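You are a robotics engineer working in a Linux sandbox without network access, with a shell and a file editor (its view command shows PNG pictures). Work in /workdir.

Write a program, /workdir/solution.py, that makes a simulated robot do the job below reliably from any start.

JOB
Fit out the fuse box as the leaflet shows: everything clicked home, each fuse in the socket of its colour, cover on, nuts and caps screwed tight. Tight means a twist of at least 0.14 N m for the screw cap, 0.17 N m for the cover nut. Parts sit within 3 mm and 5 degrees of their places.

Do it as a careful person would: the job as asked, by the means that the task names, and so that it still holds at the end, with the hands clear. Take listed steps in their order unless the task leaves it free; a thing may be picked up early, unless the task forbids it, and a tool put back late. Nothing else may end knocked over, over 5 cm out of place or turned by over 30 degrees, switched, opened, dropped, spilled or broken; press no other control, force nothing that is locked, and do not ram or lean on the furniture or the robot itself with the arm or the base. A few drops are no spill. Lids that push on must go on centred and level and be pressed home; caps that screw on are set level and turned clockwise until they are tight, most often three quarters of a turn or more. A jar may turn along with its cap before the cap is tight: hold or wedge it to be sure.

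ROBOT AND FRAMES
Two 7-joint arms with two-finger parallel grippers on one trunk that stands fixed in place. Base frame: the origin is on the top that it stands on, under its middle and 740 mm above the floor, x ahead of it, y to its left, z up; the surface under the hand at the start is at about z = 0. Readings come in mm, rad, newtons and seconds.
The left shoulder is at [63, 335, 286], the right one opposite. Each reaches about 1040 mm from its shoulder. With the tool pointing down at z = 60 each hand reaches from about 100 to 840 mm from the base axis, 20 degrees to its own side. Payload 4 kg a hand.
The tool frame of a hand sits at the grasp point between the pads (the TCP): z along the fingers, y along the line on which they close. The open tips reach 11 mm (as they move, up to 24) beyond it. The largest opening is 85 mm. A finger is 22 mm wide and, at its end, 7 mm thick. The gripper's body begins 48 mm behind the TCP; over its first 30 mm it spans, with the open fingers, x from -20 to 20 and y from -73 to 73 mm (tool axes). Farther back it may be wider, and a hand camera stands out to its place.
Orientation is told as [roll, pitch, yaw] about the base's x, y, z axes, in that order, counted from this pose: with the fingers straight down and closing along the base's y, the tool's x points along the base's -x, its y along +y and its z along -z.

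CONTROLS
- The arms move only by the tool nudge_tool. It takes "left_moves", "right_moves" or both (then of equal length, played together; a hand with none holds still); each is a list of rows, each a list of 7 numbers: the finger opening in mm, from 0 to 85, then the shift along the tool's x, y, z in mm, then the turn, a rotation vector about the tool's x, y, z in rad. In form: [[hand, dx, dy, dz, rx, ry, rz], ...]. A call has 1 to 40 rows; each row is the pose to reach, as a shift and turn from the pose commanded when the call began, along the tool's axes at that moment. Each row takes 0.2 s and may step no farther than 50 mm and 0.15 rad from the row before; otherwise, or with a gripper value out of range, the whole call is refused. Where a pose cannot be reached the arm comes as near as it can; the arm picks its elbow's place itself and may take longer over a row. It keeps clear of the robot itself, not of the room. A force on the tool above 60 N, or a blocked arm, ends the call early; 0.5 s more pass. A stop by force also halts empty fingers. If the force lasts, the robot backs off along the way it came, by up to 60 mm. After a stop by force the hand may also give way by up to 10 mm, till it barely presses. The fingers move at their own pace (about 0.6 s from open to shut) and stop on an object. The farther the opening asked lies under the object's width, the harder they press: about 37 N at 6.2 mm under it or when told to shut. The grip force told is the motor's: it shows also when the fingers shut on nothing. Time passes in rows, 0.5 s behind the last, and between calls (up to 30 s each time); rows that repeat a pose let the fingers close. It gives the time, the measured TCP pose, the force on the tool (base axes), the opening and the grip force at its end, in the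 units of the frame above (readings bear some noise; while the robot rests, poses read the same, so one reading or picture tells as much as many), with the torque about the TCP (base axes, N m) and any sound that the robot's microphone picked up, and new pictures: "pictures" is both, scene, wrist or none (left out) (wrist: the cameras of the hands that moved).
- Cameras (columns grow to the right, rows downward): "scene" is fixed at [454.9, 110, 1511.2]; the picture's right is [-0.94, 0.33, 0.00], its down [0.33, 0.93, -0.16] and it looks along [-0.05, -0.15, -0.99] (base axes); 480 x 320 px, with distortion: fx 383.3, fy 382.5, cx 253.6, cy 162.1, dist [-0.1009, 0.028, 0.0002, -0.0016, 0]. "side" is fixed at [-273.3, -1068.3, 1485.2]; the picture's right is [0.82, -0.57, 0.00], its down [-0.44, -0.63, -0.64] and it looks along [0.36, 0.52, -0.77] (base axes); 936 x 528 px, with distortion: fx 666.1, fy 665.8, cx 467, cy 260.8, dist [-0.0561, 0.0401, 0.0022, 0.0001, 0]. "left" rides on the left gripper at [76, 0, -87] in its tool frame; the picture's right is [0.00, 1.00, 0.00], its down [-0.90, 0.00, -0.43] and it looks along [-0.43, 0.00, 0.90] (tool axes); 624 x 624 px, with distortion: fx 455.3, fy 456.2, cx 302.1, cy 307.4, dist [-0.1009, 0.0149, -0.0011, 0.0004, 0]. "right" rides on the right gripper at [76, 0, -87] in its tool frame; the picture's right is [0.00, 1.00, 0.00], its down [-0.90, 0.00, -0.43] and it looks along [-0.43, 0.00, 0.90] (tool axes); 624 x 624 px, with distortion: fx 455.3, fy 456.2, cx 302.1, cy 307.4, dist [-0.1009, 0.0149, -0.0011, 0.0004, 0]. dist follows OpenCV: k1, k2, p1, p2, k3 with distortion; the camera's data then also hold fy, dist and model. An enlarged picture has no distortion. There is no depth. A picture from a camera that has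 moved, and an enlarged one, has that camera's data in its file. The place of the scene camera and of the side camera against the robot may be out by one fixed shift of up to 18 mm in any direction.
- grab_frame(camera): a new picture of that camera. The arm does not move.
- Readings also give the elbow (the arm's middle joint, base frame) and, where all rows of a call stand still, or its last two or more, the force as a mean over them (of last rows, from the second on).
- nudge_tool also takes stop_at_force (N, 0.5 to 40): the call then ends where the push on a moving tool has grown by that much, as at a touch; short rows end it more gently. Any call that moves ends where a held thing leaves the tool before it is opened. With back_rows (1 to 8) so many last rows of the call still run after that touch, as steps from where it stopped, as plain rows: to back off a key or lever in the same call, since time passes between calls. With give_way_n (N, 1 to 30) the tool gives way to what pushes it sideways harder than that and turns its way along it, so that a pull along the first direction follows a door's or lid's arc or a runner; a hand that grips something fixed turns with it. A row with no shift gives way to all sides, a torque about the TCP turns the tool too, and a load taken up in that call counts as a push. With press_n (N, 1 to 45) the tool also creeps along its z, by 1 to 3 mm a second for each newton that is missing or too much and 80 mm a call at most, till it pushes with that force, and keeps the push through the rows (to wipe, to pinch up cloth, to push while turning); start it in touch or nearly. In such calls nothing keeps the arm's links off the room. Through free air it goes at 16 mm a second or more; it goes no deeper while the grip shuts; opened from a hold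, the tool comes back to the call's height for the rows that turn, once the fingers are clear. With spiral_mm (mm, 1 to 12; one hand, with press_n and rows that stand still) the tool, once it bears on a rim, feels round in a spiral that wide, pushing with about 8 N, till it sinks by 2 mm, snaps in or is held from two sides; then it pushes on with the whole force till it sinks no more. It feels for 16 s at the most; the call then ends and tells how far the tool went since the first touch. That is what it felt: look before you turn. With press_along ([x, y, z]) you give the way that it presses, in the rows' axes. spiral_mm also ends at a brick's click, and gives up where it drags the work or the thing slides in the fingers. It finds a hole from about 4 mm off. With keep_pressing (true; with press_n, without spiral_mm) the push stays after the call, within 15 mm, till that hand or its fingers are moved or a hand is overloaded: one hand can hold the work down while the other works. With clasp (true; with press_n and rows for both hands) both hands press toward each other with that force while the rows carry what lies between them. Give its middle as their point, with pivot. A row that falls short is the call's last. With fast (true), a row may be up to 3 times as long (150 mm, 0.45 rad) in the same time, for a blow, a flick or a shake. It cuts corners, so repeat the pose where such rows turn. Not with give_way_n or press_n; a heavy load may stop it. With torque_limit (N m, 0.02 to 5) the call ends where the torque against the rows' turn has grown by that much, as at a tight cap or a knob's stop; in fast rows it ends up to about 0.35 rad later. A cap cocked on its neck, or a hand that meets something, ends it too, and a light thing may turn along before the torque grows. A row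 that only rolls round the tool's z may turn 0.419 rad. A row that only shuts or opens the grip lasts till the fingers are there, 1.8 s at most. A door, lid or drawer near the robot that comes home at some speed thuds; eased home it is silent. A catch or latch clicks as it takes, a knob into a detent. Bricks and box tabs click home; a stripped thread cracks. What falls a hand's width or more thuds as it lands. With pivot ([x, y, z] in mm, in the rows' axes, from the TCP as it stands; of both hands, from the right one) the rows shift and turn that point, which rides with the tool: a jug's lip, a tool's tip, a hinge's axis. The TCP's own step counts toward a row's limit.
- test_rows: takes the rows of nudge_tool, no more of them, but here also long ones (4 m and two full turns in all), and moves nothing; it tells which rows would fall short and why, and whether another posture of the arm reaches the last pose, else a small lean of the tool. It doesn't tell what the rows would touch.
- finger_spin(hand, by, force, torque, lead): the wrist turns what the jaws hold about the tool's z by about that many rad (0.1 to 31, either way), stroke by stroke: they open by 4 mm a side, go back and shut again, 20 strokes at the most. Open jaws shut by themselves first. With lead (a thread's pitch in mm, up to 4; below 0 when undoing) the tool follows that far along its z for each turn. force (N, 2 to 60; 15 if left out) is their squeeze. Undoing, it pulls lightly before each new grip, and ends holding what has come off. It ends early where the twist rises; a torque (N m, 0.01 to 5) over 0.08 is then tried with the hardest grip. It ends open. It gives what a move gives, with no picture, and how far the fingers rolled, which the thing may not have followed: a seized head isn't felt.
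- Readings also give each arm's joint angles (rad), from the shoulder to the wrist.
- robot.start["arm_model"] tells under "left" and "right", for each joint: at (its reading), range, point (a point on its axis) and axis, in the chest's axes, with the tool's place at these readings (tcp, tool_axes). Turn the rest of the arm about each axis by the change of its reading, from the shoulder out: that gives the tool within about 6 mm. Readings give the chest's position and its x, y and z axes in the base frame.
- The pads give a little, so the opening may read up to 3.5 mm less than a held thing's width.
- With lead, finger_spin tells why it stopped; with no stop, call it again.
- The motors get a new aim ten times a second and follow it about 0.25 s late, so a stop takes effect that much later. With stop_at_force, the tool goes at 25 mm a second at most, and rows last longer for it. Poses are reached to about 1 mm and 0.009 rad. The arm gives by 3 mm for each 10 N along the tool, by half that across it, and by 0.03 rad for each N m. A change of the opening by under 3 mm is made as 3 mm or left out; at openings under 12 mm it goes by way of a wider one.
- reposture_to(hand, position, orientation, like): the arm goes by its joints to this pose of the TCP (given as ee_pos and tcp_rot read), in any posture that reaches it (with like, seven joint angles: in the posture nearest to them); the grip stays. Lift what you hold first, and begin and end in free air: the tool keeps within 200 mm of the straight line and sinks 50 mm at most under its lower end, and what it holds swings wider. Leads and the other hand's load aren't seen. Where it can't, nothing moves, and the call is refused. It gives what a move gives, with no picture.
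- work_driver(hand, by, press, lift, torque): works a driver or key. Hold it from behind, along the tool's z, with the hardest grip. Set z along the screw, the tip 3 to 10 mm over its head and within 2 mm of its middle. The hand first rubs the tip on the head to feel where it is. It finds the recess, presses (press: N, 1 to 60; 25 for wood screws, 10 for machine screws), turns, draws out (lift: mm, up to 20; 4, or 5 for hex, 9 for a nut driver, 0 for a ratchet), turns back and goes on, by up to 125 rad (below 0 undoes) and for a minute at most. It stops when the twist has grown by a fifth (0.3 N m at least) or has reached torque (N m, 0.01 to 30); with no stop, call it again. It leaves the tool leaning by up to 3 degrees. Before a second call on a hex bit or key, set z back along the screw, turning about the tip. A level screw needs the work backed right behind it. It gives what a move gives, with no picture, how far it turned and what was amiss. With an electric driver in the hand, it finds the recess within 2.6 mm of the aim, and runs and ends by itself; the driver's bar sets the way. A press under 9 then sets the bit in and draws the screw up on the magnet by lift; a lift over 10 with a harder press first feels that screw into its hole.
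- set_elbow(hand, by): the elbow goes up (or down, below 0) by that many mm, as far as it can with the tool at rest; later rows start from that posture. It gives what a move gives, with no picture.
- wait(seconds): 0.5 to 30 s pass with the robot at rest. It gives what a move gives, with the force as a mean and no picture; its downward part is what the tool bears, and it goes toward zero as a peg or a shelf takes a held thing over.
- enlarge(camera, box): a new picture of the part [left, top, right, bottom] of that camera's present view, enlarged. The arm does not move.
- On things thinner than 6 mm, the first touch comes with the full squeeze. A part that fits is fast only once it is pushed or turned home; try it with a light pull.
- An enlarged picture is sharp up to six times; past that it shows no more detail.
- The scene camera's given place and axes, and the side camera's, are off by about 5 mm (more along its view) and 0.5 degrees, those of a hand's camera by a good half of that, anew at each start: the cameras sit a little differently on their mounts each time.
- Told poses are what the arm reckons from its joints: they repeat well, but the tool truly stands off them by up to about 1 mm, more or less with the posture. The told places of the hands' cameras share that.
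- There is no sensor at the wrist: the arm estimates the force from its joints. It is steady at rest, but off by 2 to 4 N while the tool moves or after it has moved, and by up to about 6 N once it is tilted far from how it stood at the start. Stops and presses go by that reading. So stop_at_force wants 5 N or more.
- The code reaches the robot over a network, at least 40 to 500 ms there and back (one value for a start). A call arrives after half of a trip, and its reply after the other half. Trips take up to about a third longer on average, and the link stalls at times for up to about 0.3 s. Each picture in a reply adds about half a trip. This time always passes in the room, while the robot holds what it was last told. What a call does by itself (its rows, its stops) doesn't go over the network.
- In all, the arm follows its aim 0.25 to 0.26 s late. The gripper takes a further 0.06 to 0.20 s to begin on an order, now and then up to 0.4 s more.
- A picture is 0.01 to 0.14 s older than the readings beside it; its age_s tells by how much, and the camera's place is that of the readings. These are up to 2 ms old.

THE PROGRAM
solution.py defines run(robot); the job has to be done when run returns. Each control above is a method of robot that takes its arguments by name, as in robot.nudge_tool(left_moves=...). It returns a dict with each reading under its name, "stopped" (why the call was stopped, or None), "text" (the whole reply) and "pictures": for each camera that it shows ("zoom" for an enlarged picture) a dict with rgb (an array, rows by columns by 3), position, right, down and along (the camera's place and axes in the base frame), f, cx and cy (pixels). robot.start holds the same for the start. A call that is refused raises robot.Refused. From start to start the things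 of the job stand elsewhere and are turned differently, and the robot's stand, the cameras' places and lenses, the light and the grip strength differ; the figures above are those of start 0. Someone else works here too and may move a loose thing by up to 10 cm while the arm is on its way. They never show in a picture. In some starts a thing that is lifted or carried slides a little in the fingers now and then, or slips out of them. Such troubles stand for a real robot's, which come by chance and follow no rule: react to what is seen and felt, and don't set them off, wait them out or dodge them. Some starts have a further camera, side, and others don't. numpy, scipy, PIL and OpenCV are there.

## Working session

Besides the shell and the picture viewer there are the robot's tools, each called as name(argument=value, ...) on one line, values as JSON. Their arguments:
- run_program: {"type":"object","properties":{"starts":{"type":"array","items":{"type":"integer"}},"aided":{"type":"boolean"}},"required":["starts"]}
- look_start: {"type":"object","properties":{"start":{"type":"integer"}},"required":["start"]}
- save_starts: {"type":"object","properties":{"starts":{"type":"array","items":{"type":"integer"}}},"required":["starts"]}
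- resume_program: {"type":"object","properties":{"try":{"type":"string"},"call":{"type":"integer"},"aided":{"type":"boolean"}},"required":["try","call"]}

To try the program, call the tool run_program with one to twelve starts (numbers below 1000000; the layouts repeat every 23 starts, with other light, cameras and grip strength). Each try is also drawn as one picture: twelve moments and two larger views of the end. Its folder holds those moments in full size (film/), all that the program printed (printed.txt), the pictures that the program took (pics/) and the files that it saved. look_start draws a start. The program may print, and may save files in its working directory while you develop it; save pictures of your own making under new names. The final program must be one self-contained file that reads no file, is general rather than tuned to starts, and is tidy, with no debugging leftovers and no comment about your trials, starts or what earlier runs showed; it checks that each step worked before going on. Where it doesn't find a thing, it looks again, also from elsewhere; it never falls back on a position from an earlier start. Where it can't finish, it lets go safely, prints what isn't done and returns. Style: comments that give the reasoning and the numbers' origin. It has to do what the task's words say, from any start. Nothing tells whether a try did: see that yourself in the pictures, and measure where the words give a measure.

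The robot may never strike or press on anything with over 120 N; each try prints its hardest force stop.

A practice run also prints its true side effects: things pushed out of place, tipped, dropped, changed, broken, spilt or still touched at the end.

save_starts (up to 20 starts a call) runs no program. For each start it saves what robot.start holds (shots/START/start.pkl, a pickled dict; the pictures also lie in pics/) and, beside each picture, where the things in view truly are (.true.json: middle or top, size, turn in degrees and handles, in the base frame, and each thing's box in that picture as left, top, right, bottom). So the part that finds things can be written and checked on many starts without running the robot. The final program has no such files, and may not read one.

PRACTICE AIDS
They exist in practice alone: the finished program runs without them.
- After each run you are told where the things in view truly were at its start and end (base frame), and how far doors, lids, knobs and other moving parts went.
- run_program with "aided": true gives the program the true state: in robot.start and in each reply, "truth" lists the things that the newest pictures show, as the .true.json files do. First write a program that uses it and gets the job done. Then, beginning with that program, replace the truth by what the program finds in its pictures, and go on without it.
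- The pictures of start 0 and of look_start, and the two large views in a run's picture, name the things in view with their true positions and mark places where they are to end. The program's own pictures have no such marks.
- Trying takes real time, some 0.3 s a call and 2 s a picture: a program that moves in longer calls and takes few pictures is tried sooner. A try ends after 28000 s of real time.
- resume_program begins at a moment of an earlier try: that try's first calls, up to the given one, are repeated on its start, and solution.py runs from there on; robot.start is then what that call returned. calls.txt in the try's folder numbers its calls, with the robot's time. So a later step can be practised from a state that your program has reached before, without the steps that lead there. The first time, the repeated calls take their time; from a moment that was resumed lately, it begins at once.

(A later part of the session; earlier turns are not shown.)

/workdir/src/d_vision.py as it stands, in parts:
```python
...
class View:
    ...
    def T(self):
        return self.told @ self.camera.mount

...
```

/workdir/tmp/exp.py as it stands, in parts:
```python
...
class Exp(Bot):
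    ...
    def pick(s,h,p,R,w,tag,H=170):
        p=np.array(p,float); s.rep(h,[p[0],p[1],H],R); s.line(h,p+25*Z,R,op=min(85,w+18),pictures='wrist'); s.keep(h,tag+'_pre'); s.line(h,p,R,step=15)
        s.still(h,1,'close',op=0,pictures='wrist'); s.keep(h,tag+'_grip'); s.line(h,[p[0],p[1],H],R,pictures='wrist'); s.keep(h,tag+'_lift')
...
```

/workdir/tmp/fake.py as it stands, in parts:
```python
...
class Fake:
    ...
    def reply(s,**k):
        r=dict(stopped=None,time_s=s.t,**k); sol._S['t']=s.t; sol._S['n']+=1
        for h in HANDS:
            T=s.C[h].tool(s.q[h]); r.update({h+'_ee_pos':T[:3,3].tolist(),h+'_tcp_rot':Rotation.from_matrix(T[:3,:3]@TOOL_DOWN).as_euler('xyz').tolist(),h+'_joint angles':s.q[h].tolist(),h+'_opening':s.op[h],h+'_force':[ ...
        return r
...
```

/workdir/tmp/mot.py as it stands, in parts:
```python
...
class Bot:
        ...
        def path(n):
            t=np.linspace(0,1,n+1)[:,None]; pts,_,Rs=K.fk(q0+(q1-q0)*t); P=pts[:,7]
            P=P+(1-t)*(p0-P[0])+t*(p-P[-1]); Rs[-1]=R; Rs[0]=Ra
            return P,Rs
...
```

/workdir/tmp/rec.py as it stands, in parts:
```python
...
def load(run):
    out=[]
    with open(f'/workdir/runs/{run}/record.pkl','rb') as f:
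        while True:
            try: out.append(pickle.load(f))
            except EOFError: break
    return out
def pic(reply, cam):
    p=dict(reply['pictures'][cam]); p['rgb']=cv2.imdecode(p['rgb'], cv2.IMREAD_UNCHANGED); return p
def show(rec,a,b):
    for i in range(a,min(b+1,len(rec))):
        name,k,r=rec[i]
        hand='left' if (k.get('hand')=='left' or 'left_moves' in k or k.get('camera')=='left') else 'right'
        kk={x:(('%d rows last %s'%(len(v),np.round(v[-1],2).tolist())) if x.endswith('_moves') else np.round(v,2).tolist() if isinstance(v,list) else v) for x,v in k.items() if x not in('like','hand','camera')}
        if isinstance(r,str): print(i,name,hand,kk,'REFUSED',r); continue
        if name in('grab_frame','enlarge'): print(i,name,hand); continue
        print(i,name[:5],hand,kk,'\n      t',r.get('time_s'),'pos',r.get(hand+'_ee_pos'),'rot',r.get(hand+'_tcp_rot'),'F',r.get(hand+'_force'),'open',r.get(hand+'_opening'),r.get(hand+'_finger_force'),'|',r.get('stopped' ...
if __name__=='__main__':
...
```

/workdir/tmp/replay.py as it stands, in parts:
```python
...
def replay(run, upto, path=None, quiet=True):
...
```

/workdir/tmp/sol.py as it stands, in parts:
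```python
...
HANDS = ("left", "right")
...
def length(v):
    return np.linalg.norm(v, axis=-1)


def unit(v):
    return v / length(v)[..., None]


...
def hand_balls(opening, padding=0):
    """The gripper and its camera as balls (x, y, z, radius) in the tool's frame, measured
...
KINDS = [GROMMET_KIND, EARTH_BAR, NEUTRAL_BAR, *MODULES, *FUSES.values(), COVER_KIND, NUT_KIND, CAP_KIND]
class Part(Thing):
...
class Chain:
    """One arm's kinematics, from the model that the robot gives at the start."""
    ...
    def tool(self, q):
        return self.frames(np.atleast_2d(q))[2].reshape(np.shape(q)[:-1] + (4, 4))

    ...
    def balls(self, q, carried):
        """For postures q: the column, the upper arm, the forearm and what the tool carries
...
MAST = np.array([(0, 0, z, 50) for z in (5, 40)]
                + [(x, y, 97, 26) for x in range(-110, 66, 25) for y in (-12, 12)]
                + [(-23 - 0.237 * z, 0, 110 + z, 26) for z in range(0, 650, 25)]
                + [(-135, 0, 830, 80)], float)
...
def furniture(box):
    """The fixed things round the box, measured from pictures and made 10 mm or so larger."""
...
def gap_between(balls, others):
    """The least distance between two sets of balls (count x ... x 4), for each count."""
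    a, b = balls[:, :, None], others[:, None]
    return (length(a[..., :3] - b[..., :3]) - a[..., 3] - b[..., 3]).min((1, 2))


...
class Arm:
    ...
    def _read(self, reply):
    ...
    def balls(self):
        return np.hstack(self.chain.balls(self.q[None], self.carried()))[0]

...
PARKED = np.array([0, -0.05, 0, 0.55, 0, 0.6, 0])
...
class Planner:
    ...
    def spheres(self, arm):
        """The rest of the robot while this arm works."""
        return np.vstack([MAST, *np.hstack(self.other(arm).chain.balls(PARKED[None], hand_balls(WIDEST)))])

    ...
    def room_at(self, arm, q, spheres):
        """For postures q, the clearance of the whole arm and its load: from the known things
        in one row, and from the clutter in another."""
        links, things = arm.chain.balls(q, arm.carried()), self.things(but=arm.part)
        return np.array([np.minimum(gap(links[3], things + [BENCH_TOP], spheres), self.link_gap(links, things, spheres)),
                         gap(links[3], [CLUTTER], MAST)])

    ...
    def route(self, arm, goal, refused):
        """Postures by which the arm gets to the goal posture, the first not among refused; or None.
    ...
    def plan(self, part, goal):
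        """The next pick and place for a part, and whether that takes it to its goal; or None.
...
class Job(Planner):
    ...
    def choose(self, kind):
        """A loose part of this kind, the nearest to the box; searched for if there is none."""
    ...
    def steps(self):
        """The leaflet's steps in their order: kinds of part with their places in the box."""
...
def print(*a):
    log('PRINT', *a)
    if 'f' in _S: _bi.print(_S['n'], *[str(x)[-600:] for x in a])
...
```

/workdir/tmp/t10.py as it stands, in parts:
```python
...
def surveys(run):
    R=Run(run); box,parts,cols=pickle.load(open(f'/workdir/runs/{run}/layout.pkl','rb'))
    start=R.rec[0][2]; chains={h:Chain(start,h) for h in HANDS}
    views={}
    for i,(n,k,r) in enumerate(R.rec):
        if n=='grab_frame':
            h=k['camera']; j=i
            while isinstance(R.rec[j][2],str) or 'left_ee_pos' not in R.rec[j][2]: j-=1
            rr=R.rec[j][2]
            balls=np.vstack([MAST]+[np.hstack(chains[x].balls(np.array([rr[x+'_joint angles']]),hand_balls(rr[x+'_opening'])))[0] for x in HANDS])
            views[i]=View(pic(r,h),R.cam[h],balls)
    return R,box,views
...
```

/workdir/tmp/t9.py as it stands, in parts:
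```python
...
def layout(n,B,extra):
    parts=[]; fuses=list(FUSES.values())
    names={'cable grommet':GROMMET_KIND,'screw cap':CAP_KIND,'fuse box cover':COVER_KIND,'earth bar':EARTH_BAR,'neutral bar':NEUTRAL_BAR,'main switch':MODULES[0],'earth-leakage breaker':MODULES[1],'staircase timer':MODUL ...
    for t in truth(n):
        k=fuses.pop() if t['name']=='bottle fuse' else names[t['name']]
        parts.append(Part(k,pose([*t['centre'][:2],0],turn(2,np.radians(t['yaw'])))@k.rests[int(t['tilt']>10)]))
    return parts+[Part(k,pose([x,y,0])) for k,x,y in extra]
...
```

```bash
cd /workdir; grep -v "found" runs/018_start8/log.txt | awk '$1>=262' | uniq | cut -c1-150 | head -30; python tmp/rec.py 018_start8 268 278 | cut -c1-220; cd tmp; cat > t13.py <<'E'
from vw import *
def gaps(run,i,h):
    rec=load(run); C={x:Chain(rec[0][2],x) for x in HANDS}; r=rec[i][2]; o=[x for x in HANDS if x!=h][0]
    L={x:C[x].balls(np.array([r[x+'_joint angles']]),hand_balls(r[x+'_opening'])) for x in HANDS}
    names=['col','upper','fore','hand']; out=[]
    for a,na in zip(L[h],names):
        for b,nb in [(MAST[None],'mast')]+[(b,'o_'+n) for b,n in zip(L[o],names)]+([(L[h][0],'col')] if na in('hand','fore') else []):
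            d=length(a[0,:,None,:3]-b[0,None,:,:3])-a[0,:,None,3]-b[0,None,:,3]; i_,j_=np.unravel_index(d.argmin(),d.shape)
            if d.min()<90: out.append('%s-%s %.0f %s %s'%(na,nb,d.min(),hand_balls(r[h+'_opening'])[i_].round() if na=='hand' else i_,b[0,j_].round()))
    print(run,i,np.array(r[h+'_joint angles']),out)
if __name__=='__main__':
    gaps('018_start1',73,'right');gaps('018_start1',74,'right');gaps('018_start11',89,'right');gaps('018_start11',90,'right')
E
python t13.py
```

```text
 263  549.4    close look (array([ 0.5, -0.6, -0.2]), 'up -0.0 quality 0.78')
 265  551.2    last look [-0.2  1.  -0.6] 0.001 support 0.80 colour 0.88
 275  562.5 PRINT timer: the right arm finds no clear way
 285  579.0   plan right final lean 0 0 opening 61.0 cost 6.5 8.7
 288  583.7    close look (array([ 1.3, -1.3, -0.1]), 'up 1.0 quality 0.75')
 290  585.5    last look [ 0.3  0.1 -0.3] 0.000 support 0.72 colour 0.99
 299  598.3 PRINT timer: the right arm finds no clear way
 299  598.3 PRINT timer: there is no room to put the timer down
 299  598.3 PRINT Not done: timer, bell transformer, green fuse, red fuse, blue fuse, yellow fuse, cover, nut, nut, cap, cap, cap, cap
 304  607.8 PRINT END sim 608 real 787
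268 nudge right {'right_moves': '4 rows last [0.0, -54.4, -0.02, -96.28, -0.0, -0.0, -0.0]'} 
      t 556.9 pos [213.6, -447.7, 136.6] rot [0.0, -0.522, 1.759] F [-0.7, 0.3, -2.6] open 45.2 33.5 | None None
269 repos right {'position': [561.34, -636.78, 282.73], 'orientation': [-0.59, 0.34, 1.8]} 
      t 559.5 pos [561.4, -636.9, 282.9] rot [-0.592, 0.337, 1.803] F [0.5, 2.8, -1.7] open 45.2 34.1 | None None
270 reposture_to right {'position': [440.0, -552.18, 176.89], 'orientation': [0.0, 1.05, 1.57]} REFUSED it found no way there; nothing moved
271 reposture_to right {'position': [686.24, -435.74, 320.19], 'orientation': [-0.92, 0.36, 1.63]} REFUSED it found no way there; nothing moved
272 reposture_to right {'position': [546.25, -634.61, 551.45], 'orientation': [-1.32, 0.45, 0.96]} REFUSED it found no way there; nothing moved
273 reposture_to right {'position': [639.82, -578.1, 232.61], 'orientation': [-0.73, 0.66, 1.22]} REFUSED it found no way there; nothing moved
274 repos right {'position': [627.45, -736.28, 272.9], 'orientation': [-0.61, 0.66, 1.8]} 
      t 562.5 pos [627.8, -736.4, 272.8] rot [-0.604, 0.66, 1.801] F [0.9, 2.6, -0.9] open 45.2 33.7 | None None
275 reposture_to right {'position': [440.0, -552.18, 176.89], 'orientation': [0.0, 1.05, 1.57]} REFUSED it found no way there; nothing moved
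276 reposture_to right {'position': [647.11, -624.01, 448.3], 'orientation': [-0.2, 1.21, 2.17]} REFUSED it found no way there; nothing moved
277 reposture_to right {'position': [660.39, -527.58, 454.1], 'orientation': [-1.06, 0.63, 1.52]} REFUSED it found no way there; nothing moved
278 reposture_to right {'position': [576.02, -630.5, 854.77], 'orientation': [-1.83, 0.23, 0.91]} REFUSED it found no way there; nothing moved
018_start1 73 [ 1.63  0.83 -0.    1.64  0.31  0.48  2.29] ['fore-mast 79 3 [-100.    0.  435.   26.]', 'fore-o_col 65 7 [ 61. 335. 286.  50.]', 'fore-o_upper 52 7 [ 58. 336. 332.  58.]', 'hand-o_col 10 [ -38.    0. -100.   20.] [ 60. 333. 143.  50.]', 'hand-o_upper 48 [   0.    0. -230.   41.] [ 61. 335. 286.  58.]']
018_start1 74 [ 1.59  0.72 -0.05  1.6   0.31  0.62  2.32] ['fore-mast 89 3 [-112.    0.  485.   26.]', 'fore-o_col 89 7 [ 61. 335. 286.  50.]', 'fore-o_upper 52 7 [ 56. 336. 379.  58.]', 'hand-o_col 12 [ -38.    0. -100.   20.] [ 60. 333. 178.  50.]', 'hand-o_upper 34 [   0.    0. -160.   41.] [ 61. 335. 286.  58.]']
018_start11 89 [ 1.32  0.92  0.02  1.4  -0.37  0.86  1.81] ['fore-o_col 87 7 [ 60. 335. 286.  50.]', 'fore-o_upper 77 7 [ 58. 335. 333.  58.]', 'hand-o_col 11 [ 80.   0. -98.  21.] [ 60. 332. 143.  50.]', 'hand-o_upper 52 [  57.   26. -150.   22.] [ 60. 335. 286.  58.]']
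018_start11 90 [ 1.34  0.78  0.06  1.32 -0.35  1.07  1.75] ['fore-o_upper 82 7 [ 53. 335. 426.  58.]', 'hand-o_col 13 [ 80.   0. -98.  21.] [ 60. 335. 250.  50.]', 'hand-o_upper 9 [  57.   26. -150.   22.] [ 60. 335. 286.  58.]']
```

```bash
cd /workdir/tmp; cat > t14.py <<'E'
from t13 import *
def show(run,a,b):
    rec=load(run); C={x:Chain(rec[0][2],x) for x in HANDS}; q=None
    for i in range(0,b+1):
        n,k,r=rec[i]
        if n=='reposture_to' and i>=a:
            h=k['hand']; print(i,h[0],'from',np.array(last[h+'_joint angles']),'like',np.array(k['like']),'REFUSED' if isinstance(r,str) else np.array(r[h+'_joint angles'])-k['like'])
        if isinstance(r,dict) and 'left_ee_pos' in r: last=r
    print(C['right'].limits.T)
show('018_start8',269,304)
E
python t14.py
```

```text
269 r from [-0.9   0.4   0.1   2.2  -0.26  1.05 -0.19] like [-0.65  0.33  0.07  1.77 -0.67  0.52 -0.03] [-0.01 -0.   -0.01 -0.    0.01 -0.   -0.  ]
270 r from [-0.66  0.33  0.06  1.76 -0.66  0.52 -0.04] like [ 0.1   0.66 -0.03  2.07 -1.89 -1.15  0.45] REFUSED
271 r from [-0.66  0.33  0.06  1.76 -0.66  0.52 -0.04] like [-0.35  0.33 -0.26  1.9  -1.17 -0.13  0.05] REFUSED
272 r from [-0.66  0.33  0.06  1.76 -0.66  0.52 -0.04] like [-0.17 -0.06  0.21  1.91 -1.46 -0.35  0.27] REFUSED
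273 r from [-0.66  0.33  0.06  1.76 -0.66  0.52 -0.04] like [-0.24  0.57 -0.19  1.82 -1.56 -0.74  0.31] REFUSED
274 r from [-0.66  0.33  0.06  1.76 -0.66  0.52 -0.04] like [-0.75  0.52 -0.09  1.66 -0.72  0.15  0.23] [-0.    0.    0.   -0.    0.    0.01 -0.  ]
275 r from [-0.75  0.52 -0.09  1.66 -0.72  0.15  0.23] like [ 0.1   0.66 -0.03  2.07 -1.89 -1.15  0.45] REFUSED
276 r from [-0.75  0.52 -0.09  1.66 -0.72  0.15  0.23] like [-0.41  0.26 -0.2   1.77 -1.44 -0.54  1.2 ] REFUSED
277 r from [-0.75  0.52 -0.09  1.66 -0.72  0.15  0.23] like [-0.26  0.14  0.02  1.84 -1.45 -0.08  0.54] REFUSED
278 r from [-0.75  0.52 -0.09  1.66 -0.72  0.15  0.23] like [-0.66 -0.01 -0.2   1.36 -1.34 -0.14  0.04] REFUSED
279 r from [-0.75  0.52 -0.09  1.66 -0.72  0.15  0.23] like [-0.5   0.34 -0.03  2.06 -0.99 -0.14  0.35] [ 0.04 -0.    0.05  0.    0.03  0.01 -0.04]
280 r from [-0.46  0.34  0.02  2.06 -0.96 -0.13  0.31] like [-0.14  0.9  -0.    1.42 -2.38 -1.61  0.62] [-0.01 -0.   -0.01  0.    0.01 -0.   -0.01]
286 r from [-0.04  1.07 -0.06  1.14 -2.42 -1.78  0.61] like [-1.08  0.56 -0.66  1.68 -2.76 -1.04  1.08] [-0.    0.01 -0.01 -0.01  0.01 -0.01 -0.01]
294 r from [-1.09  0.56 -0.68  1.67 -2.74 -1.05  1.07] like [-0.62  0.02 -0.46  1.47 -1.41 -0.19  0.57] [-0.03  0.   -0.03  0.    0.03 -0.   -0.03]
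295 r from [-0.66  0.02 -0.5   1.47 -1.38 -0.19  0.55] like [-0.03 -0.19 -0.04  1.29 -0.78  0.48  0.74] REFUSED
296 r from [-0.66  0.02 -0.5   1.47 -1.38 -0.19  0.55] like [ 0.11  0.07 -0.25  1.08 -0.69  0.5   0.62] REFUSED
297 r from [-0.66  0.02 -0.5   1.47 -1.38 -0.19  0.55] like [ 0.12  0.06 -0.53  1.42 -0.59  0.57  0.4 ] REFUSED
298 r from [-0.66  0.02 -0.5   1.47 -1.38 -0.19  0.55] like [-0.12 -0.11 -0.07  1.42 -0.91  0.31  0.42] REFUSED
299 r from [-0.66  0.02 -0.5   1.47 -1.38 -0.19  0.55] like [-0.13 -0.43 -0.47  1.43 -1.02  0.14  0.22] REFUSED
300 r from [-0.66  0.02 -0.5   1.47 -1.38 -0.19  0.55] like [ 0.   -0.05  0.    0.55  0.    0.6   0.55] REFUSED
301 r from [-0.66  0.02 -0.5   1.47 -1.38 -0.19  0.55] like [-0.49  0.   -0.37  1.24 -1.03  0.01  0.55] [-0.12  0.   -0.12 -0.   -0.08  0.    0.08]
302 r from [-0.61  0.01 -0.5   1.24 -1.11  0.01  0.62] like [ 0.   -0.05  0.    0.55  0.    0.6   0.55] REFUSED
303 r from [-0.61  0.01 -0.5   1.24 -1.11  0.01  0.62] like [-0.46 -0.01 -0.37  1.07 -0.83  0.16  0.6 ] [-0.13  0.   -0.12 -0.   -0.02 -0.    0.02]
304 r from [-0.58 -0.01 -0.5   1.06 -0.85  0.15  0.62] like [ 0.   -0.05  0.    0.55  0.    0.6   0.55] [-0.07 -0.   -0.06  0.01  0.   -0.01 -0.01]
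[[-3.05 -2.2  -3.05  0.03 -3.05 -2.04 -3.05]
 [ 3.05  2.2   3.05  2.53  3.05  2.04  3.05]]
```

```bash
cd /workdir/tmp; cat > t15.py <<'E'
from t13 import *
import glob
rows=[]
for f in sorted(glob.glob('/workdir/runs/01[4-9]*/record.pkl'))+sorted(glob.glob('/workdir/runs/02*/record.pkl')):
    run=f.split('/')[-2]; rec=load(run); C={x:Chain(rec[0][2],x) for x in HANDS}
    for i,(n,k,r) in enumerate(rec):
        if n=='reposture_to':
            h=k['hand']; o=[x for x in HANDS if x!=h][0]; a=np.array(last[h+'_joint angles']); b=np.array(k['like']); q=np.linspace(a,b,60); T=C[h].tool(q); p=T[:,:3,3]
            way=unit(p[-1]-p[0]+1e-6); near=p[0]+np.outer(np.clip((p-p[0])@way,0,length(p[-1]-p[0])),way); dev=length(p-near).max(); dev2=length(p-np.linspace(p[0],p[-1],60)).max()
            sink=min(p[0,2],p[-1,2])-p[:,2].min(); qo=np.array(last[o+'_joint angles']); parked=abs(qo-PARKED)[:6].max()<.3
            L=C[h].balls(q,hand_balls(last[h+'_opening'])); O=np.hstack(C[o].balls(qo[None],hand_balls(85)))
            go=gap_between(np.hstack(L[1:]),np.repeat(O,60,0)).min(); gm=gap_between(np.hstack(L[1:]),np.repeat(MAST[None],60,0)).min(); gs=gap_between(L[3],np.hstack([L[0],L[1][:,:6]])).min()
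            R=Rotation.from_matrix(T[:,:3,:3]); tot=(R[0].inv()*R[-1]).magnitude(); ex=((R[0].inv()*R).magnitude()+(R[-1].inv()*R).magnitude()).max()-tot
            tilt=np.arccos(-T[:,2,2].clip(-1,1))
            rows.append(dict(run=run,i=i,ref=isinstance(r,str),hold=last[h+'_finger_force']>5,f6=a[5]*b[5]<0,f2=a[1]*b[1]<0,dev=dev,dev2=dev2,sink=sink,parked=parked,go=go,gm=gm,gs=gs,ex=ex,tot=tot,t0=tilt[0],t1=tilt[-1],tm=tilt.max(),dq=abs(b-a).max(),a=a,b=b,got=None if isinstance(r,str) else np.array(r[h+'_joint angles']),dt=None if isinstance(r,str) else r['time_s']-last['time_s']))
        if isinstance(r,dict) and 'left_ee_pos' in r: last=r
pickle.dump(rows,open('repost.pkl','wb'))
E
python t15.py; cat > t16.py <<'E'
import pickle,numpy as np
rows=pickle.load(open('repost.pkl','rb')); print(len(rows),sum(r['ref'] for r in rows))
def line(r): return '%s %3d %s hold%d f6%d f2%d '%(r['run'][1:].replace('_start','/'),r['i'],'REF' if r['ref'] else 'ok ',r['hold'],r['f6'],r['f2'])+' '.join('%s %.0f'%(k,r[k]) for k in('dev','dev2','sink','go','gm','gs'))+' '+' '.join('%s %.2f'%(k,r[k]) for k in('ex','tot','t0','t1','tm'))
if __name__=='__main__':
    for r in rows:
        if r['ref'] and r['parked']: print(line(r))
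    print()
    for r in rows:
        if not r['ref'] and r['f6']: print(line(r))
    ok=[r for r in rows if not r['ref']]
    for k in ('dev','dev2','sink','ex'): print(k,np.percentile([r[k] for r in ok],[50,90,99,100]).round(2))
    for k in ('go','gm','gs'): print(k,np.percentile([r[k] for r in ok],[0,1,5]).round(0), np.sort([r[k] for r in rows if r['ref'] and not r['parked']]).round(0)[::4])
E
python t16.py
```

```text
632 40
18/6  20 REF hold0 f61 f20 dev 96 dev2 173 sink 0 go 124 gm 204 gs 297 ex 0.16 tot 1.73 t0 0.93 t1 0.45 tm 1.16
18/8 185 REF hold1 f61 f20 dev 108 dev2 209 sink 12 go 112 gm 40 gs 209 ex 0.29 tot 1.68 t0 0.62 t1 1.05 tm 1.05
18/8 187 REF hold1 f61 f20 dev 83 dev2 121 sink 12 go 112 gm 40 gs 209 ex 0.10 tot 1.50 t0 0.89 t1 1.05 tm 1.05
18/8 270 REF hold1 f61 f20 dev 102 dev2 133 sink 6 go 553 gm 270 gs 188 ex 0.14 tot 1.03 t0 0.67 t1 1.05 tm 1.05
18/8 271 REF hold1 f61 f20 dev 27 dev2 32 sink 0 go 554 gm 270 gs 248 ex 0.01 tot 0.31 t0 0.67 t1 0.97 tm 0.97
18/8 272 REF hold1 f61 f21 dev 59 dev2 65 sink 0 go 553 gm 255 gs 246 ex 0.04 tot 0.87 t0 0.67 t1 1.35 tm 1.35
18/8 273 REF hold1 f61 f20 dev 74 dev2 83 sink 0 go 554 gm 270 gs 253 ex 0.11 tot 0.62 t0 0.67 t1 0.94 tm 0.97
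18/8 275 REF hold1 f61 f20 dev 85 dev2 102 sink 8 go 553 gm 270 gs 188 ex 0.08 tot 0.88 t0 0.86 t1 1.05 tm 1.05
18/8 276 REF hold1 f61 f20 dev 37 dev2 44 sink 0 go 553 gm 270 gs 268 ex 0.04 tot 0.59 t0 0.86 t1 1.22 tm 1.22
18/8 277 REF hold1 f61 f20 dev 24 dev2 28 sink 0 go 553 gm 270 gs 259 ex 0.01 tot 0.37 t0 0.86 t1 1.17 tm 1.17
18/8 278 REF hold1 f61 f21 dev 70 dev2 70 sink 0 go 553 gm 261 gs 288 ex 0.02 tot 1.19 t0 0.86 t1 1.83 tm 1.83
18/8 295 REF hold1 f61 f21 dev 40 dev2 51 sink 0 go 476 gm 236 gs 321 ex 0.00 tot 1.08 t0 1.69 t1 1.68 tm 1.77
18/8 296 REF hold1 f61 f20 dev 57 dev2 62 sink 0 go 367 gm 270 gs 321 ex 0.00 tot 1.26 t0 1.69 t1 1.59 tm 1.75
18/8 297 REF hold1 f61 f20 dev 105 dev2 107 sink 0 go 365 gm 270 gs 314 ex 0.00 tot 1.58 t0 1.69 t1 1.20 tm 1.69
18/8 298 REF hold1 f61 f21 dev 22 dev2 27 sink 0 go 548 gm 244 gs 321 ex 0.00 tot 0.66 t0 1.69 t1 1.64 tm 1.72
18/8 299 REF hold1 f61 f21 dev 66 dev2 67 sink 0 go 282 gm 170 gs 321 ex 0.00 tot 0.89 t0 1.69 t1 1.99 tm 1.99
18/8 300 REF hold1 f61 f21 dev 84 dev2 103 sink 0 go 489 gm 259 gs 321 ex 0.11 tot 1.38 t0 1.69 t1 2.04 tm 2.04
18/8 302 REF hold1 f60 f21 dev 59 dev2 63 sink 0 go 488 gm 259 gs 356 ex 0.06 tot 1.00 t0 1.90 t1 2.04 tm 2.04

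15/1   9 ok  hold0 f61 f20 dev 118 dev2 203 sink 0 go 36 gm 221 gs 188 ex 0.08 tot 2.56 t0 0.45 t1 0.68 tm 1.04
15/1  13 ok  hold0 f61 f21 dev 124 dev2 147 sink 0 go 219 gm 260 gs 332 ex 0.27 tot 2.01 t0 1.61 t1 2.04 tm 2.22
15/1  19 ok  hold0 f61 f20 dev 108 dev2 192 sink 3 go 206 gm 218 gs 216 ex 0.16 tot 2.43 t0 0.95 t1 0.44 tm 1.10
15/1  22 ok  hold0 f61 f20 dev 113 dev2 133 sink 0 go 184 gm 259 gs 281 ex 0.07 tot 1.83 t0 1.39 t1 0.44 tm 1.43
16/1   9 ok  hold0 f61 f20 dev 44 dev2 89 sink 0 go 35 gm 221 gs 188 ex 0.03 tot 1.75 t0 0.45 t1 1.03 tm 1.05
16/1  13 ok  hold0 f61 f21 dev 123 dev2 146 sink 0 go 218 gm 259 gs 332 ex 0.27 tot 2.01 t0 1.61 t1 2.04 tm 2.22
16/1  19 ok  hold0 f61 f20 dev 106 dev2 188 sink 3 go 206 gm 218 gs 216 ex 0.15 tot 2.43 t0 0.95 t1 0.44 tm 1.09
16/1  22 ok  hold0 f61 f20 dev 161 dev2 220 sink 0 go 169 gm 258 gs 281 ex 0.18 tot 2.55 t0 1.30 t1 0.44 tm 1.62
16/1 213 ok  hold0 f61 f21 dev 156 dev2 172 sink 0 go 547 gm 248 gs 315 ex 0.15 tot 1.62 t0 1.90 t1 0.92 tm 1.97
17/0   8 ok  hold0 f61 f20 dev 58 dev2 92 sink 0 go 56 gm 216 gs 265 ex 0.03 tot 1.72 t0 1.13 t1 0.44 tm 1.13
17/0  10 ok  hold0 f61 f20 dev 99 dev2 156 sink 0 go 77 gm 217 gs 265 ex 0.30 tot 1.20 t0 0.45 t1 0.89 tm 1.10
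17/0  16 ok  hold0 f61 f20 dev 167 dev2 168 sink 0 go 378 gm 248 gs 181 ex 0.01 tot 2.48 t0 1.22 t1 0.44 tm 1.26
17/0  19 ok  hold0 f61 f20 dev 55 dev2 103 sink 0 go 296 gm 238 gs 199 ex 0.15 tot 0.92 t0 0.80 t1 0.44 tm 0.93
17/0  21 ok  hold0 f61 f20 dev 51 dev2 93 sink 0 go 283 gm 237 gs 198 ex 0.02 tot 1.77 t0 0.45 t1 1.05 tm 1.07
17/0  25 ok  hold0 f61 f20 dev 62 dev2 113 sink 0 go 205 gm 182 gs 279 ex 0.08 tot 1.63 t0 1.39 t1 0.44 tm 1.41
17/10  11 ok  hold0 f61 f20 dev 10 dev2 14 sink 0 go 39 gm 273 gs 204 ex 0.00 tot 0.68 t0 0.91 t1 1.01 tm 1.01
17/2  14 ok  hold0 f61 f20 dev 160 dev2 243 sink 0 go 216 gm 236 gs 220 ex 0.21 tot 2.45 t0 0.75 t1 0.44 tm 1.29
17/2  17 ok  hold0 f61 f20 dev 61 dev2 111 sink 0 go 278 gm 250 gs 233 ex 0.18 tot 0.93 t0 0.81 t1 0.44 tm 0.96
17/3  14 ok  hold0 f61 f20 dev 86 dev2 129 sink 0 go 225 gm 235 gs 221 ex 0.04 tot 1.95 t0 1.26 t1 0.44 tm 1.30
17/3  17 ok  hold0 f61 f20 dev 59 dev2 108 sink 0 go 276 gm 251 gs 233 ex 0.17 tot 0.93 t0 0.82 t1 0.44 tm 0.96
17/4   9 ok  hold0 f61 f20 dev 85 dev2 114 sink 0 go 75 gm 228 gs 275 ex 0.06 tot 1.70 t0 0.44 t1 1.29 tm 1.31
17/4  16 ok  hold0 f61 f20 dev 81 dev2 161 sink 0 go 65 gm 271 gs 210 ex 0.08 tot 2.02 t0 0.80 t1 0.44 tm 0.95
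17/4  20 ok  hold0 f61 f20 dev 150 dev2 212 sink 9 go 165 gm 241 gs 215 ex 0.32 tot 2.14 t0 0.00 t1 1.16 tm 1.35
17/4  24 ok  hold0 f61 f20 dev 148 dev2 164 sink 0 go 274 gm 266 gs 303 ex 0.10 tot 1.90 t0 1.61 t1 0.44 tm 1.64
17/7   6 ok  hold0 f61 f20 dev 163 dev2 212 sink 0 go 20 gm 242 gs 208 ex 0.22 tot 1.91 t0 0.94 t1 0.44 tm 1.29
17/7  14 ok  hold0 f61 f21 dev 118 dev2 163 sink 0 go 277 gm 260 gs 367 ex 0.26 tot 2.16 t0 1.65 t1 2.04 tm 2.35
17/7  18 ok  hold0 f61 f20 dev 134 dev2 227 sink 0 go 224 gm 237 gs 237 ex 0.09 tot 2.87 t0 0.85 t1 0.44 tm 1.12
17/7  21 ok  hold0 f61 f20 dev 63 dev2 71 sink 0 go 256 gm 246 gs 180 ex 0.11 tot 0.68 t0 0.92 t1 0.44 tm 0.92
17/8   7 ok  hold0 f61 f20 dev 111 dev2 143 sink 0 go 28 gm 240 gs 246 ex 0.03 tot 2.02 t0 0.44 t1 0.77 tm 0.79
18/1  10 ok  hold0 f61 f20 dev 83 dev2 142 sink 0 go 192 gm 204 gs 206 ex 0.18 tot 1.34 t0 0.87 t1 0.44 tm 1.02
18/1  13 ok  hold0 f61 f21 dev 68 dev2 68 sink 0 go 288 gm 260 gs 366 ex 0.12 tot 1.57 t0 1.88 t1 2.04 tm 2.10
18/1  19 ok  hold0 f61 f20 dev 17 dev2 21 sink 0 go 255 gm 206 gs 181 ex 0.00 tot 0.70 t0 0.44 t1 0.97 tm 0.97
18/1  23 ok  hold0 f61 f21 dev 76 dev2 103 sink 0 go 216 gm 238 gs 210 ex 0.08 tot 1.52 t0 1.37 t1 0.44 tm 1.38
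18/11  12 ok  hold0 f61 f21 dev 71 dev2 142 sink 0 go 409 gm 245 gs 123 ex 0.09 tot 1.68 t0 0.71 t1 0.44 tm 0.93
18/11  17 ok  hold0 f61 f21 dev 123 dev2 193 sink 0 go 471 gm 260 gs 296 ex 0.33 tot 1.37 t0 1.33 t1 2.04 tm 2.17
18/11  22 ok  hold0 f61 f20 dev 37 dev2 68 sink 0 go 151 gm 200 gs 267 ex 0.05 tot 1.01 t0 1.10 t1 0.44 tm 1.10
18/11  26 ok  hold0 f61 f20 dev 163 dev2 248 sink 0 go 83 gm 160 gs 301 ex 0.24 tot 2.62 t0 0.44 t1 1.51 tm 1.72
18/20  13 ok  hold0 f61 f20 dev 93 dev2 152 sink 0 go 303 gm 227 gs 63 ex 0.25 tot 1.46 t0 1.13 t1 0.44 tm 1.25
18/20  19 ok  hold0 f61 f20 dev 34 dev2 60 sink 0 go 262 gm 256 gs 414 ex 0.01 tot 0.98 t0 2.44 t1 2.04 tm 2.44
18/20  24 ok  hold0 f61 f20 dev 90 dev2 167 sink 0 go 43 gm 127 gs 253 ex 0.14 tot 1.74 t0 0.88 t1 0.45 tm 1.10
18/20  26 ok  hold0 f61 f20 dev 153 dev2 187 sink 0 go 42 gm 127 gs 253 ex 0.10 tot 1.99 t0 0.45 t1 1.29 tm 1.41
18/5   9 ok  hold0 f61 f21 dev 70 dev2 141 sink 0 go 407 gm 266 gs 152 ex 0.09 tot 1.68 t0 0.74 t1 0.44 tm 0.94
18/5  14 ok  hold0 f61 f21 dev 166 dev2 233 sink 0 go 431 gm 260 gs 318 ex 0.32 tot 2.17 t0 1.05 t1 2.04 tm 2.18
18/5  19 ok  hold0 f61 f20 dev 50 dev2 86 sink 0 go 124 gm 204 gs 297 ex 0.06 tot 1.25 t0 1.16 t1 0.44 tm 1.16
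18/5  21 ok  hold0 f61 f20 dev 82 dev2 97 sink 0 go 123 gm 209 gs 297 ex 0.07 tot 1.30 t0 0.44 t1 1.35 tm 1.35
18/6  10 ok  hold0 f61 f21 dev 23 dev2 58 sink 0 go 474 gm 265 gs 150 ex 0.02 tot 1.18 t0 0.94 t1 0.45 tm 0.94
18/6  15 ok  hold0 f61 f21 dev 167 dev2 234 sink 0 go 428 gm 260 gs 319 ex 0.32 tot 2.18 t0 1.04 t1 2.04 tm 2.18
18/6  22 ok  hold0 f61 f20 dev 57 dev2 101 sink 0 go 124 gm 204 gs 297 ex 0.07 tot 1.39 t0 1.14 t1 0.45 tm 1.16
18/6  25 ok  hold0 f61 f20 dev 170 dev2 196 sink 0 go 156 gm 233 gs 279 ex 0.37 tot 1.39 t0 1.06 t1 0.45 tm 1.34
18/8  11 ok  hold0 f61 f20 dev 81 dev2 142 sink 0 go 216 gm 221 gs 223 ex 0.18 tot 1.32 t0 0.87 t1 0.45 tm 1.03
18/8  14 ok  hold0 f61 f21 dev 67 dev2 68 sink 0 go 312 gm 260 gs 371 ex 0.12 tot 1.55 t0 1.89 t1 2.04 tm 2.10
18/8  21 ok  hold0 f61 f20 dev 88 dev2 151 sink 0 go 192 gm 217 gs 234 ex 0.21 tot 1.34 t0 0.89 t1 0.45 tm 1.07
18/8  23 ok  hold0 f61 f20 dev 89 dev2 100 sink 0 go 192 gm 219 gs 255 ex 0.05 tot 1.48 t0 0.45 t1 1.30 tm 1.30
18/8 188 ok  hold1 f61 f20 dev 7 dev2 9 sink 0 go 189 gm 220 gs 315 ex 0.00 tot 0.34 t0 0.89 t1 0.94 tm 0.94
18/8 196 ok  hold0 f61 f20 dev 81 dev2 172 sink 7 go 79 gm 81 gs 247 ex 0.16 tot 1.48 t0 0.89 t1 0.00 tm 0.89
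18/8 279 ok  hold1 f61 f20 dev 13 dev2 13 sink 0 go 553 gm 270 gs 219 ex 0.00 tot 0.10 t0 0.86 t1 0.83 tm 0.86
18/8 301 ok  hold1 f61 f20 dev 6 dev2 8 sink 0 go 554 gm 266 gs 321 ex 0.00 tot 0.45 t0 1.69 t1 1.90 tm 1.90
dev [ 37.79 141.6  166.42 170.32]
dev2 [ 43.1  151.54 220.28 247.59]
sink [ 0.    2.25 14.63 24.15]
ex [0.01 0.1  0.32 1.07]
go [-36.  15.  34.] [-70. -65. -57. -42. -24. -24.]
gm [13. 27. 42.] [ 41. 100. 198. 241. 246. 265.]
gs [46. 68. 77.] [116. 167. 170. 206. 214. 252.]
```

```bash
cd /workdir; awk '$1>=120 && $1<=147' runs/018_start5/log.txt | uniq | cut -c1-160; python tmp/rec.py 018_start5 135 138 | cut -c1-220;  echo; awk '$1>=100' runs/018_start6/log.txt | grep -v "last look" | uniq | cut -c1-120 | tail -18
```

```text
 127  288.2   plan left final lean 0 0 opening 41.0 cost 2.3 5.4
 130  291.7    close look (array([ 1. , -0.4, -0. ]), 'up 1.0 quality 0.63')
 132  293.1    last look [ 0.4  0.2 -0.1] 0.000 support 0.58 colour 0.87
 137  304.0    !! nudge_tool stopped in row 3 (left hand): the held thing left the tool; the commanded pose is now the measured one thud
 137  304.0 PRINT grommet: the grommet slipped out of the fingers
 146  325.8 PRINT grommet: no hand reaches the place of the grommet
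135 nudge left {'left_moves': '4 rows last [0.0, -0.4, 0.15, -110.1, -0.0, -0.0, -0.0]'} 
      t 297.9 pos [200.9, 659.5, 143.1] rot [-0.002, -0.002, 3.138] F [0.8, 0.1, -2.4] open 24.9 42.9 | None None
136 repos left {'position': [394.09, 165.83, 159.4], 'orientation': [-0.0, -0.0, -0.0]} 
      t 303.0 pos [394.3, 165.7, 159.5] rot [-0.002, -0.002, 0.0] F [0.2, -0.1, -1.1] open 24.4 42.5 | None None
137 nudge left {'left_moves': '4 rows last [0.0, -0.69, -1.05, 94.6, -0.0, 0.0, -0.0]'} 
      t 304.0 pos [394.8, 165.4, 99.9] rot [0.0, 0.0, 0.001] F [0.8, 0.1, -1.7] open 0.0 31.7 | stopped in row 3 (left hand): the held thing left the tool; the commanded pose is now the measured one thud
138 nudge left {'left_moves': '1 rows last [10.0, 0.0, 0.0, 0.0, 0.0, 0.0, 0.0]'} 
      t 305.0 pos [394.3, 165.1, 99.7] rot [-0.002, -0.002, 0.001] F [0.1, -0.2, -1.4] open 10.1 0.0 | None None

 113  233.3   plan right [ 51. 133.   7.] lean 0 0 opening 42.0 cost 4.7 3.0
 118  249.1    close look (array([-1.7,  2. , -0. ]), 'up 0.0 quality 0.70')
 128  265.8   plan right [ 51. 133.   7.] lean 0 0 opening 42.0 cost 1.5 1.5
 131  272.2    close look (array([-0.4,  3.3,  0. ]), 'up -0.0 quality 0.80')
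 141  287.5   plan right [ 51. 133.   7.] lean 0 0 opening 42.0 cost 1.5 1.5
 144  294.1    close look (array([-1.9,  0.9,  0. ]), 'up -0.0 quality 0.77')
 154  309.3   plan right [ 51. 133.   7.] lean 0 0 opening 42.0 cost 1.5 1.5
 157  315.5    close look (array([-1.7,  1.1,  0. ]), 'up -0.0 quality 0.86')
 167  330.8   plan right [ 51. 133.   7.] lean 0 0 opening 42.0 cost 1.5 1.5
 170  337.1    close look (array([-1.6,  1.6, -0. ]), 'up 0.0 quality 0.83')
 180  352.2   plan right [ 51. 133.   7.] lean 0 0 opening 42.0 cost 1.5 1.5
 183  358.6    close look (array([-1.6,  1.5,  0. ]), 'up -0.0 quality 0.79')
 193  373.4   plan right [ 51. 133.   7.] lean 0 0 opening 42.0 cost 1.5 1.5
 196  379.7    close look (array([-1.5,  1.8, -0. ]), 'up -0.0 quality 0.85')
 206  394.3   plan right [ 51. 133.   7.] lean 0 0 opening 42.0 cost 1.5 1.5
 209  400.4    close look (array([-1.8,  1.4,  0. ]), 'up -0.0 quality 0.82')
 219  415.3 PRINT Not done: earth bar, neutral bar, main switch, earth-leakage breaker, timer, bell transformer, green f
 221  422.0 PRINT END sim 422 real 574
```

```bash
cd /workdir; cat tmp/rv.py; python - <<'E'
import sys; sys.path.insert(0,'tmp')
from rec import *
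r=load('018_start5'); print([i for i,x in enumerate(r) if x[0]=='grab_frame' and i>130])
E
python tmp/rv.py 018_start5 141 144
```

```text
import sys; sys.path.insert(0,'/workdir/tmp')
from rec import *
# rv.py run call call ... -> tmp/m.png
rec=load(sys.argv[1]); ims=[]
for c in map(int,sys.argv[2:]):
    r=rec[c][2]; cam=list(r['pictures'])[0]; im=pic(r,cam)['rgb'][:,:,::-1].copy(); im=cv2.resize(im,(624,624)); cv2.putText(im,str(c),(5,20),0,.7,(0,255,255),2); ims.append(im)
nc=min(len(ims),2 if len(ims)<5 else 3)
if nc==3: ims=[cv2.resize(i,(480,480),interpolation=cv2.INTER_AREA) for i in ims]
ims+= [ims[0]*0]*(-len(ims)%nc); cv2.imwrite('/workdir/tmp/m.png',np.vstack([np.hstack(ims[i:i+nc]) for i in range(0,len(ims),nc)]))
[132, 142, 144, 146, 148, 150, 152, 154, 156, 158, 160, 162, 164, 166, 168, 170, 172, 174, 176]Traceback (most recent call last):
  File "/workdir/tmp/rv.py", line 6, in <module>
    r=rec[c][2]; cam=list(r['pictures'])[0]; im=pic(r,cam)['rgb'][:,:,::-1].copy(); im=cv2.resize(im,(624,624)); cv2.putText(im,str(c),(5,20),0,.7,(0,255,255),2); ims.append(im)
                     ~~~~~~~~~~~~~~~~~~~^^^
IndexError: list index out of range
```

```bash
cd /workdir; python tmp/rv.py 018_start5 142 146
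```

```text
(no output)
```

View /workdir/tmp/m.png

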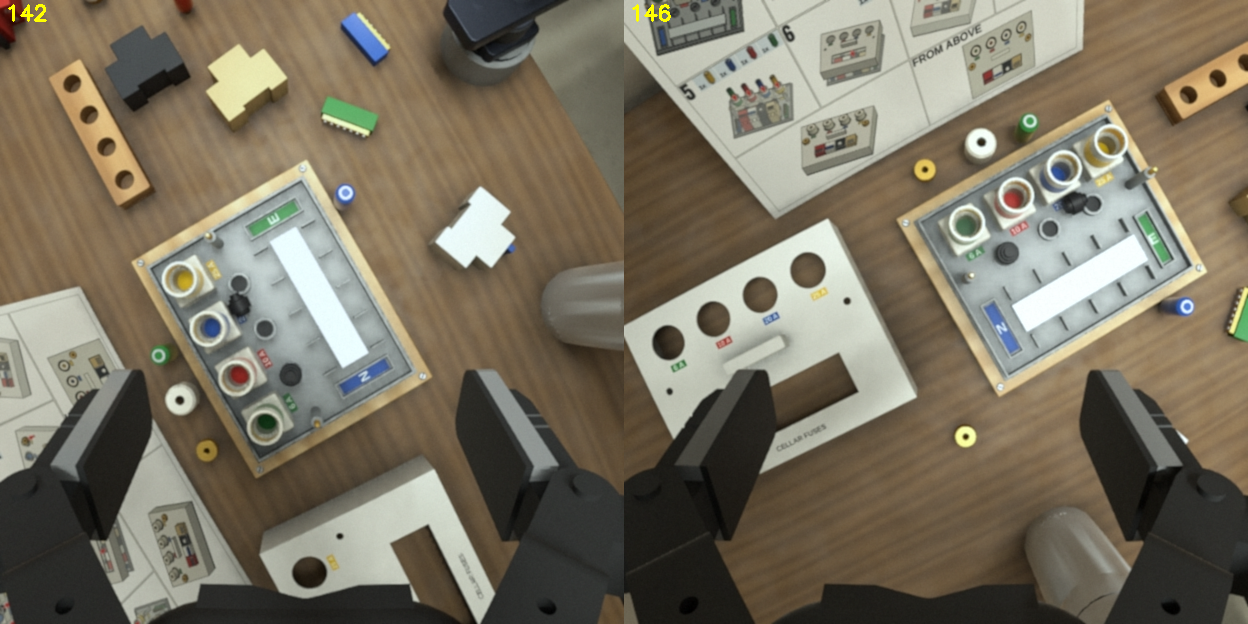

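```bash
cd /workdir/tmp; cat > t17.py <<'E'
from replay import *
import time
S,job,F,R=replay('018_start20',45)
np.set_printoptions(precision=2,suppress=True,linewidth=200)
from builtins import print
pickle.dump((job.box,[(p.kind.name,p.T,p.quality) for p in job.parts]),open('l20.pkl','wb')) if job else 0
print(F.keys())
E
cat > t17.py <<'E'
from fake import *
def setup(run,qs=None):
    from rec import load
    rec=load(run); box,parts,cols=pickle.load(open(f'/workdir/runs/{run}/layout.pkl','rb'))
    from rec import pic
    st=dict(rec[0][2]); st['pictures']={c:pic(st,c) for c in st['pictures']}
    r=Fake(st); j=r.job=Job(r); K={k.name:k for k in KINDS}
    j.box=box; j.furniture=furniture(box); j.parts=[Part(K[n],T,q) for n,T,q in parts]; j.socket_colours=cols
    for a in j.arms: a.box=box; r.q[a.hand]=PARKED.copy()
    for a in j.arms: a._read(r.reply()); a.aim=a.T
    return r,j
if __name__=='__main__':
    r,j=setup('018_start20'); k,g=j.steps()[0]; p=j.choose(k); pick,place,final=j.plan(p,g); arm=pick.arm
    print(p.centre,pick.q,pick.q_free,pick.free[-1][:3,3]); sp=j.spheres(arm)
    q=np.linspace(arm.q,pick.q_free,12); print(j.room_at(arm,q,sp).round(),arm.chain.tool(q)[:,:3,3].round().T)
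    print([j.route(arm,pick.q_free,[]) is not None for _ in range(3)])
E
python t17.py
```

```text
[  21.66 -103.71   13.  ] [ 1.66  0.69 -0.    1.89  0.    0.56  0.7 ] [ 1.66  0.49 -0.    1.79  0.    0.86  0.7 ] [  21.66 -103.71  142.8 ]
[[ 16.  16.  11. -11.   0.  18.  18.  19.  20.  20.  21.  22.]
 [ 30.  30.  30.  30.  30.  30.  30.  30.  30.  30.  30.  22.]] [[ 466.  544.  593.  609.  592.  543.  469.  377.  278.  179.   92.   22.]
 [ 329.  255.  163.   62.  -37. -124. -191. -231. -241. -221. -173. -104.]
 [1122. 1042.  950.  852.  748.  643.  540.  441.  349.  268.  198.  143.]]
[False, False, False]
```

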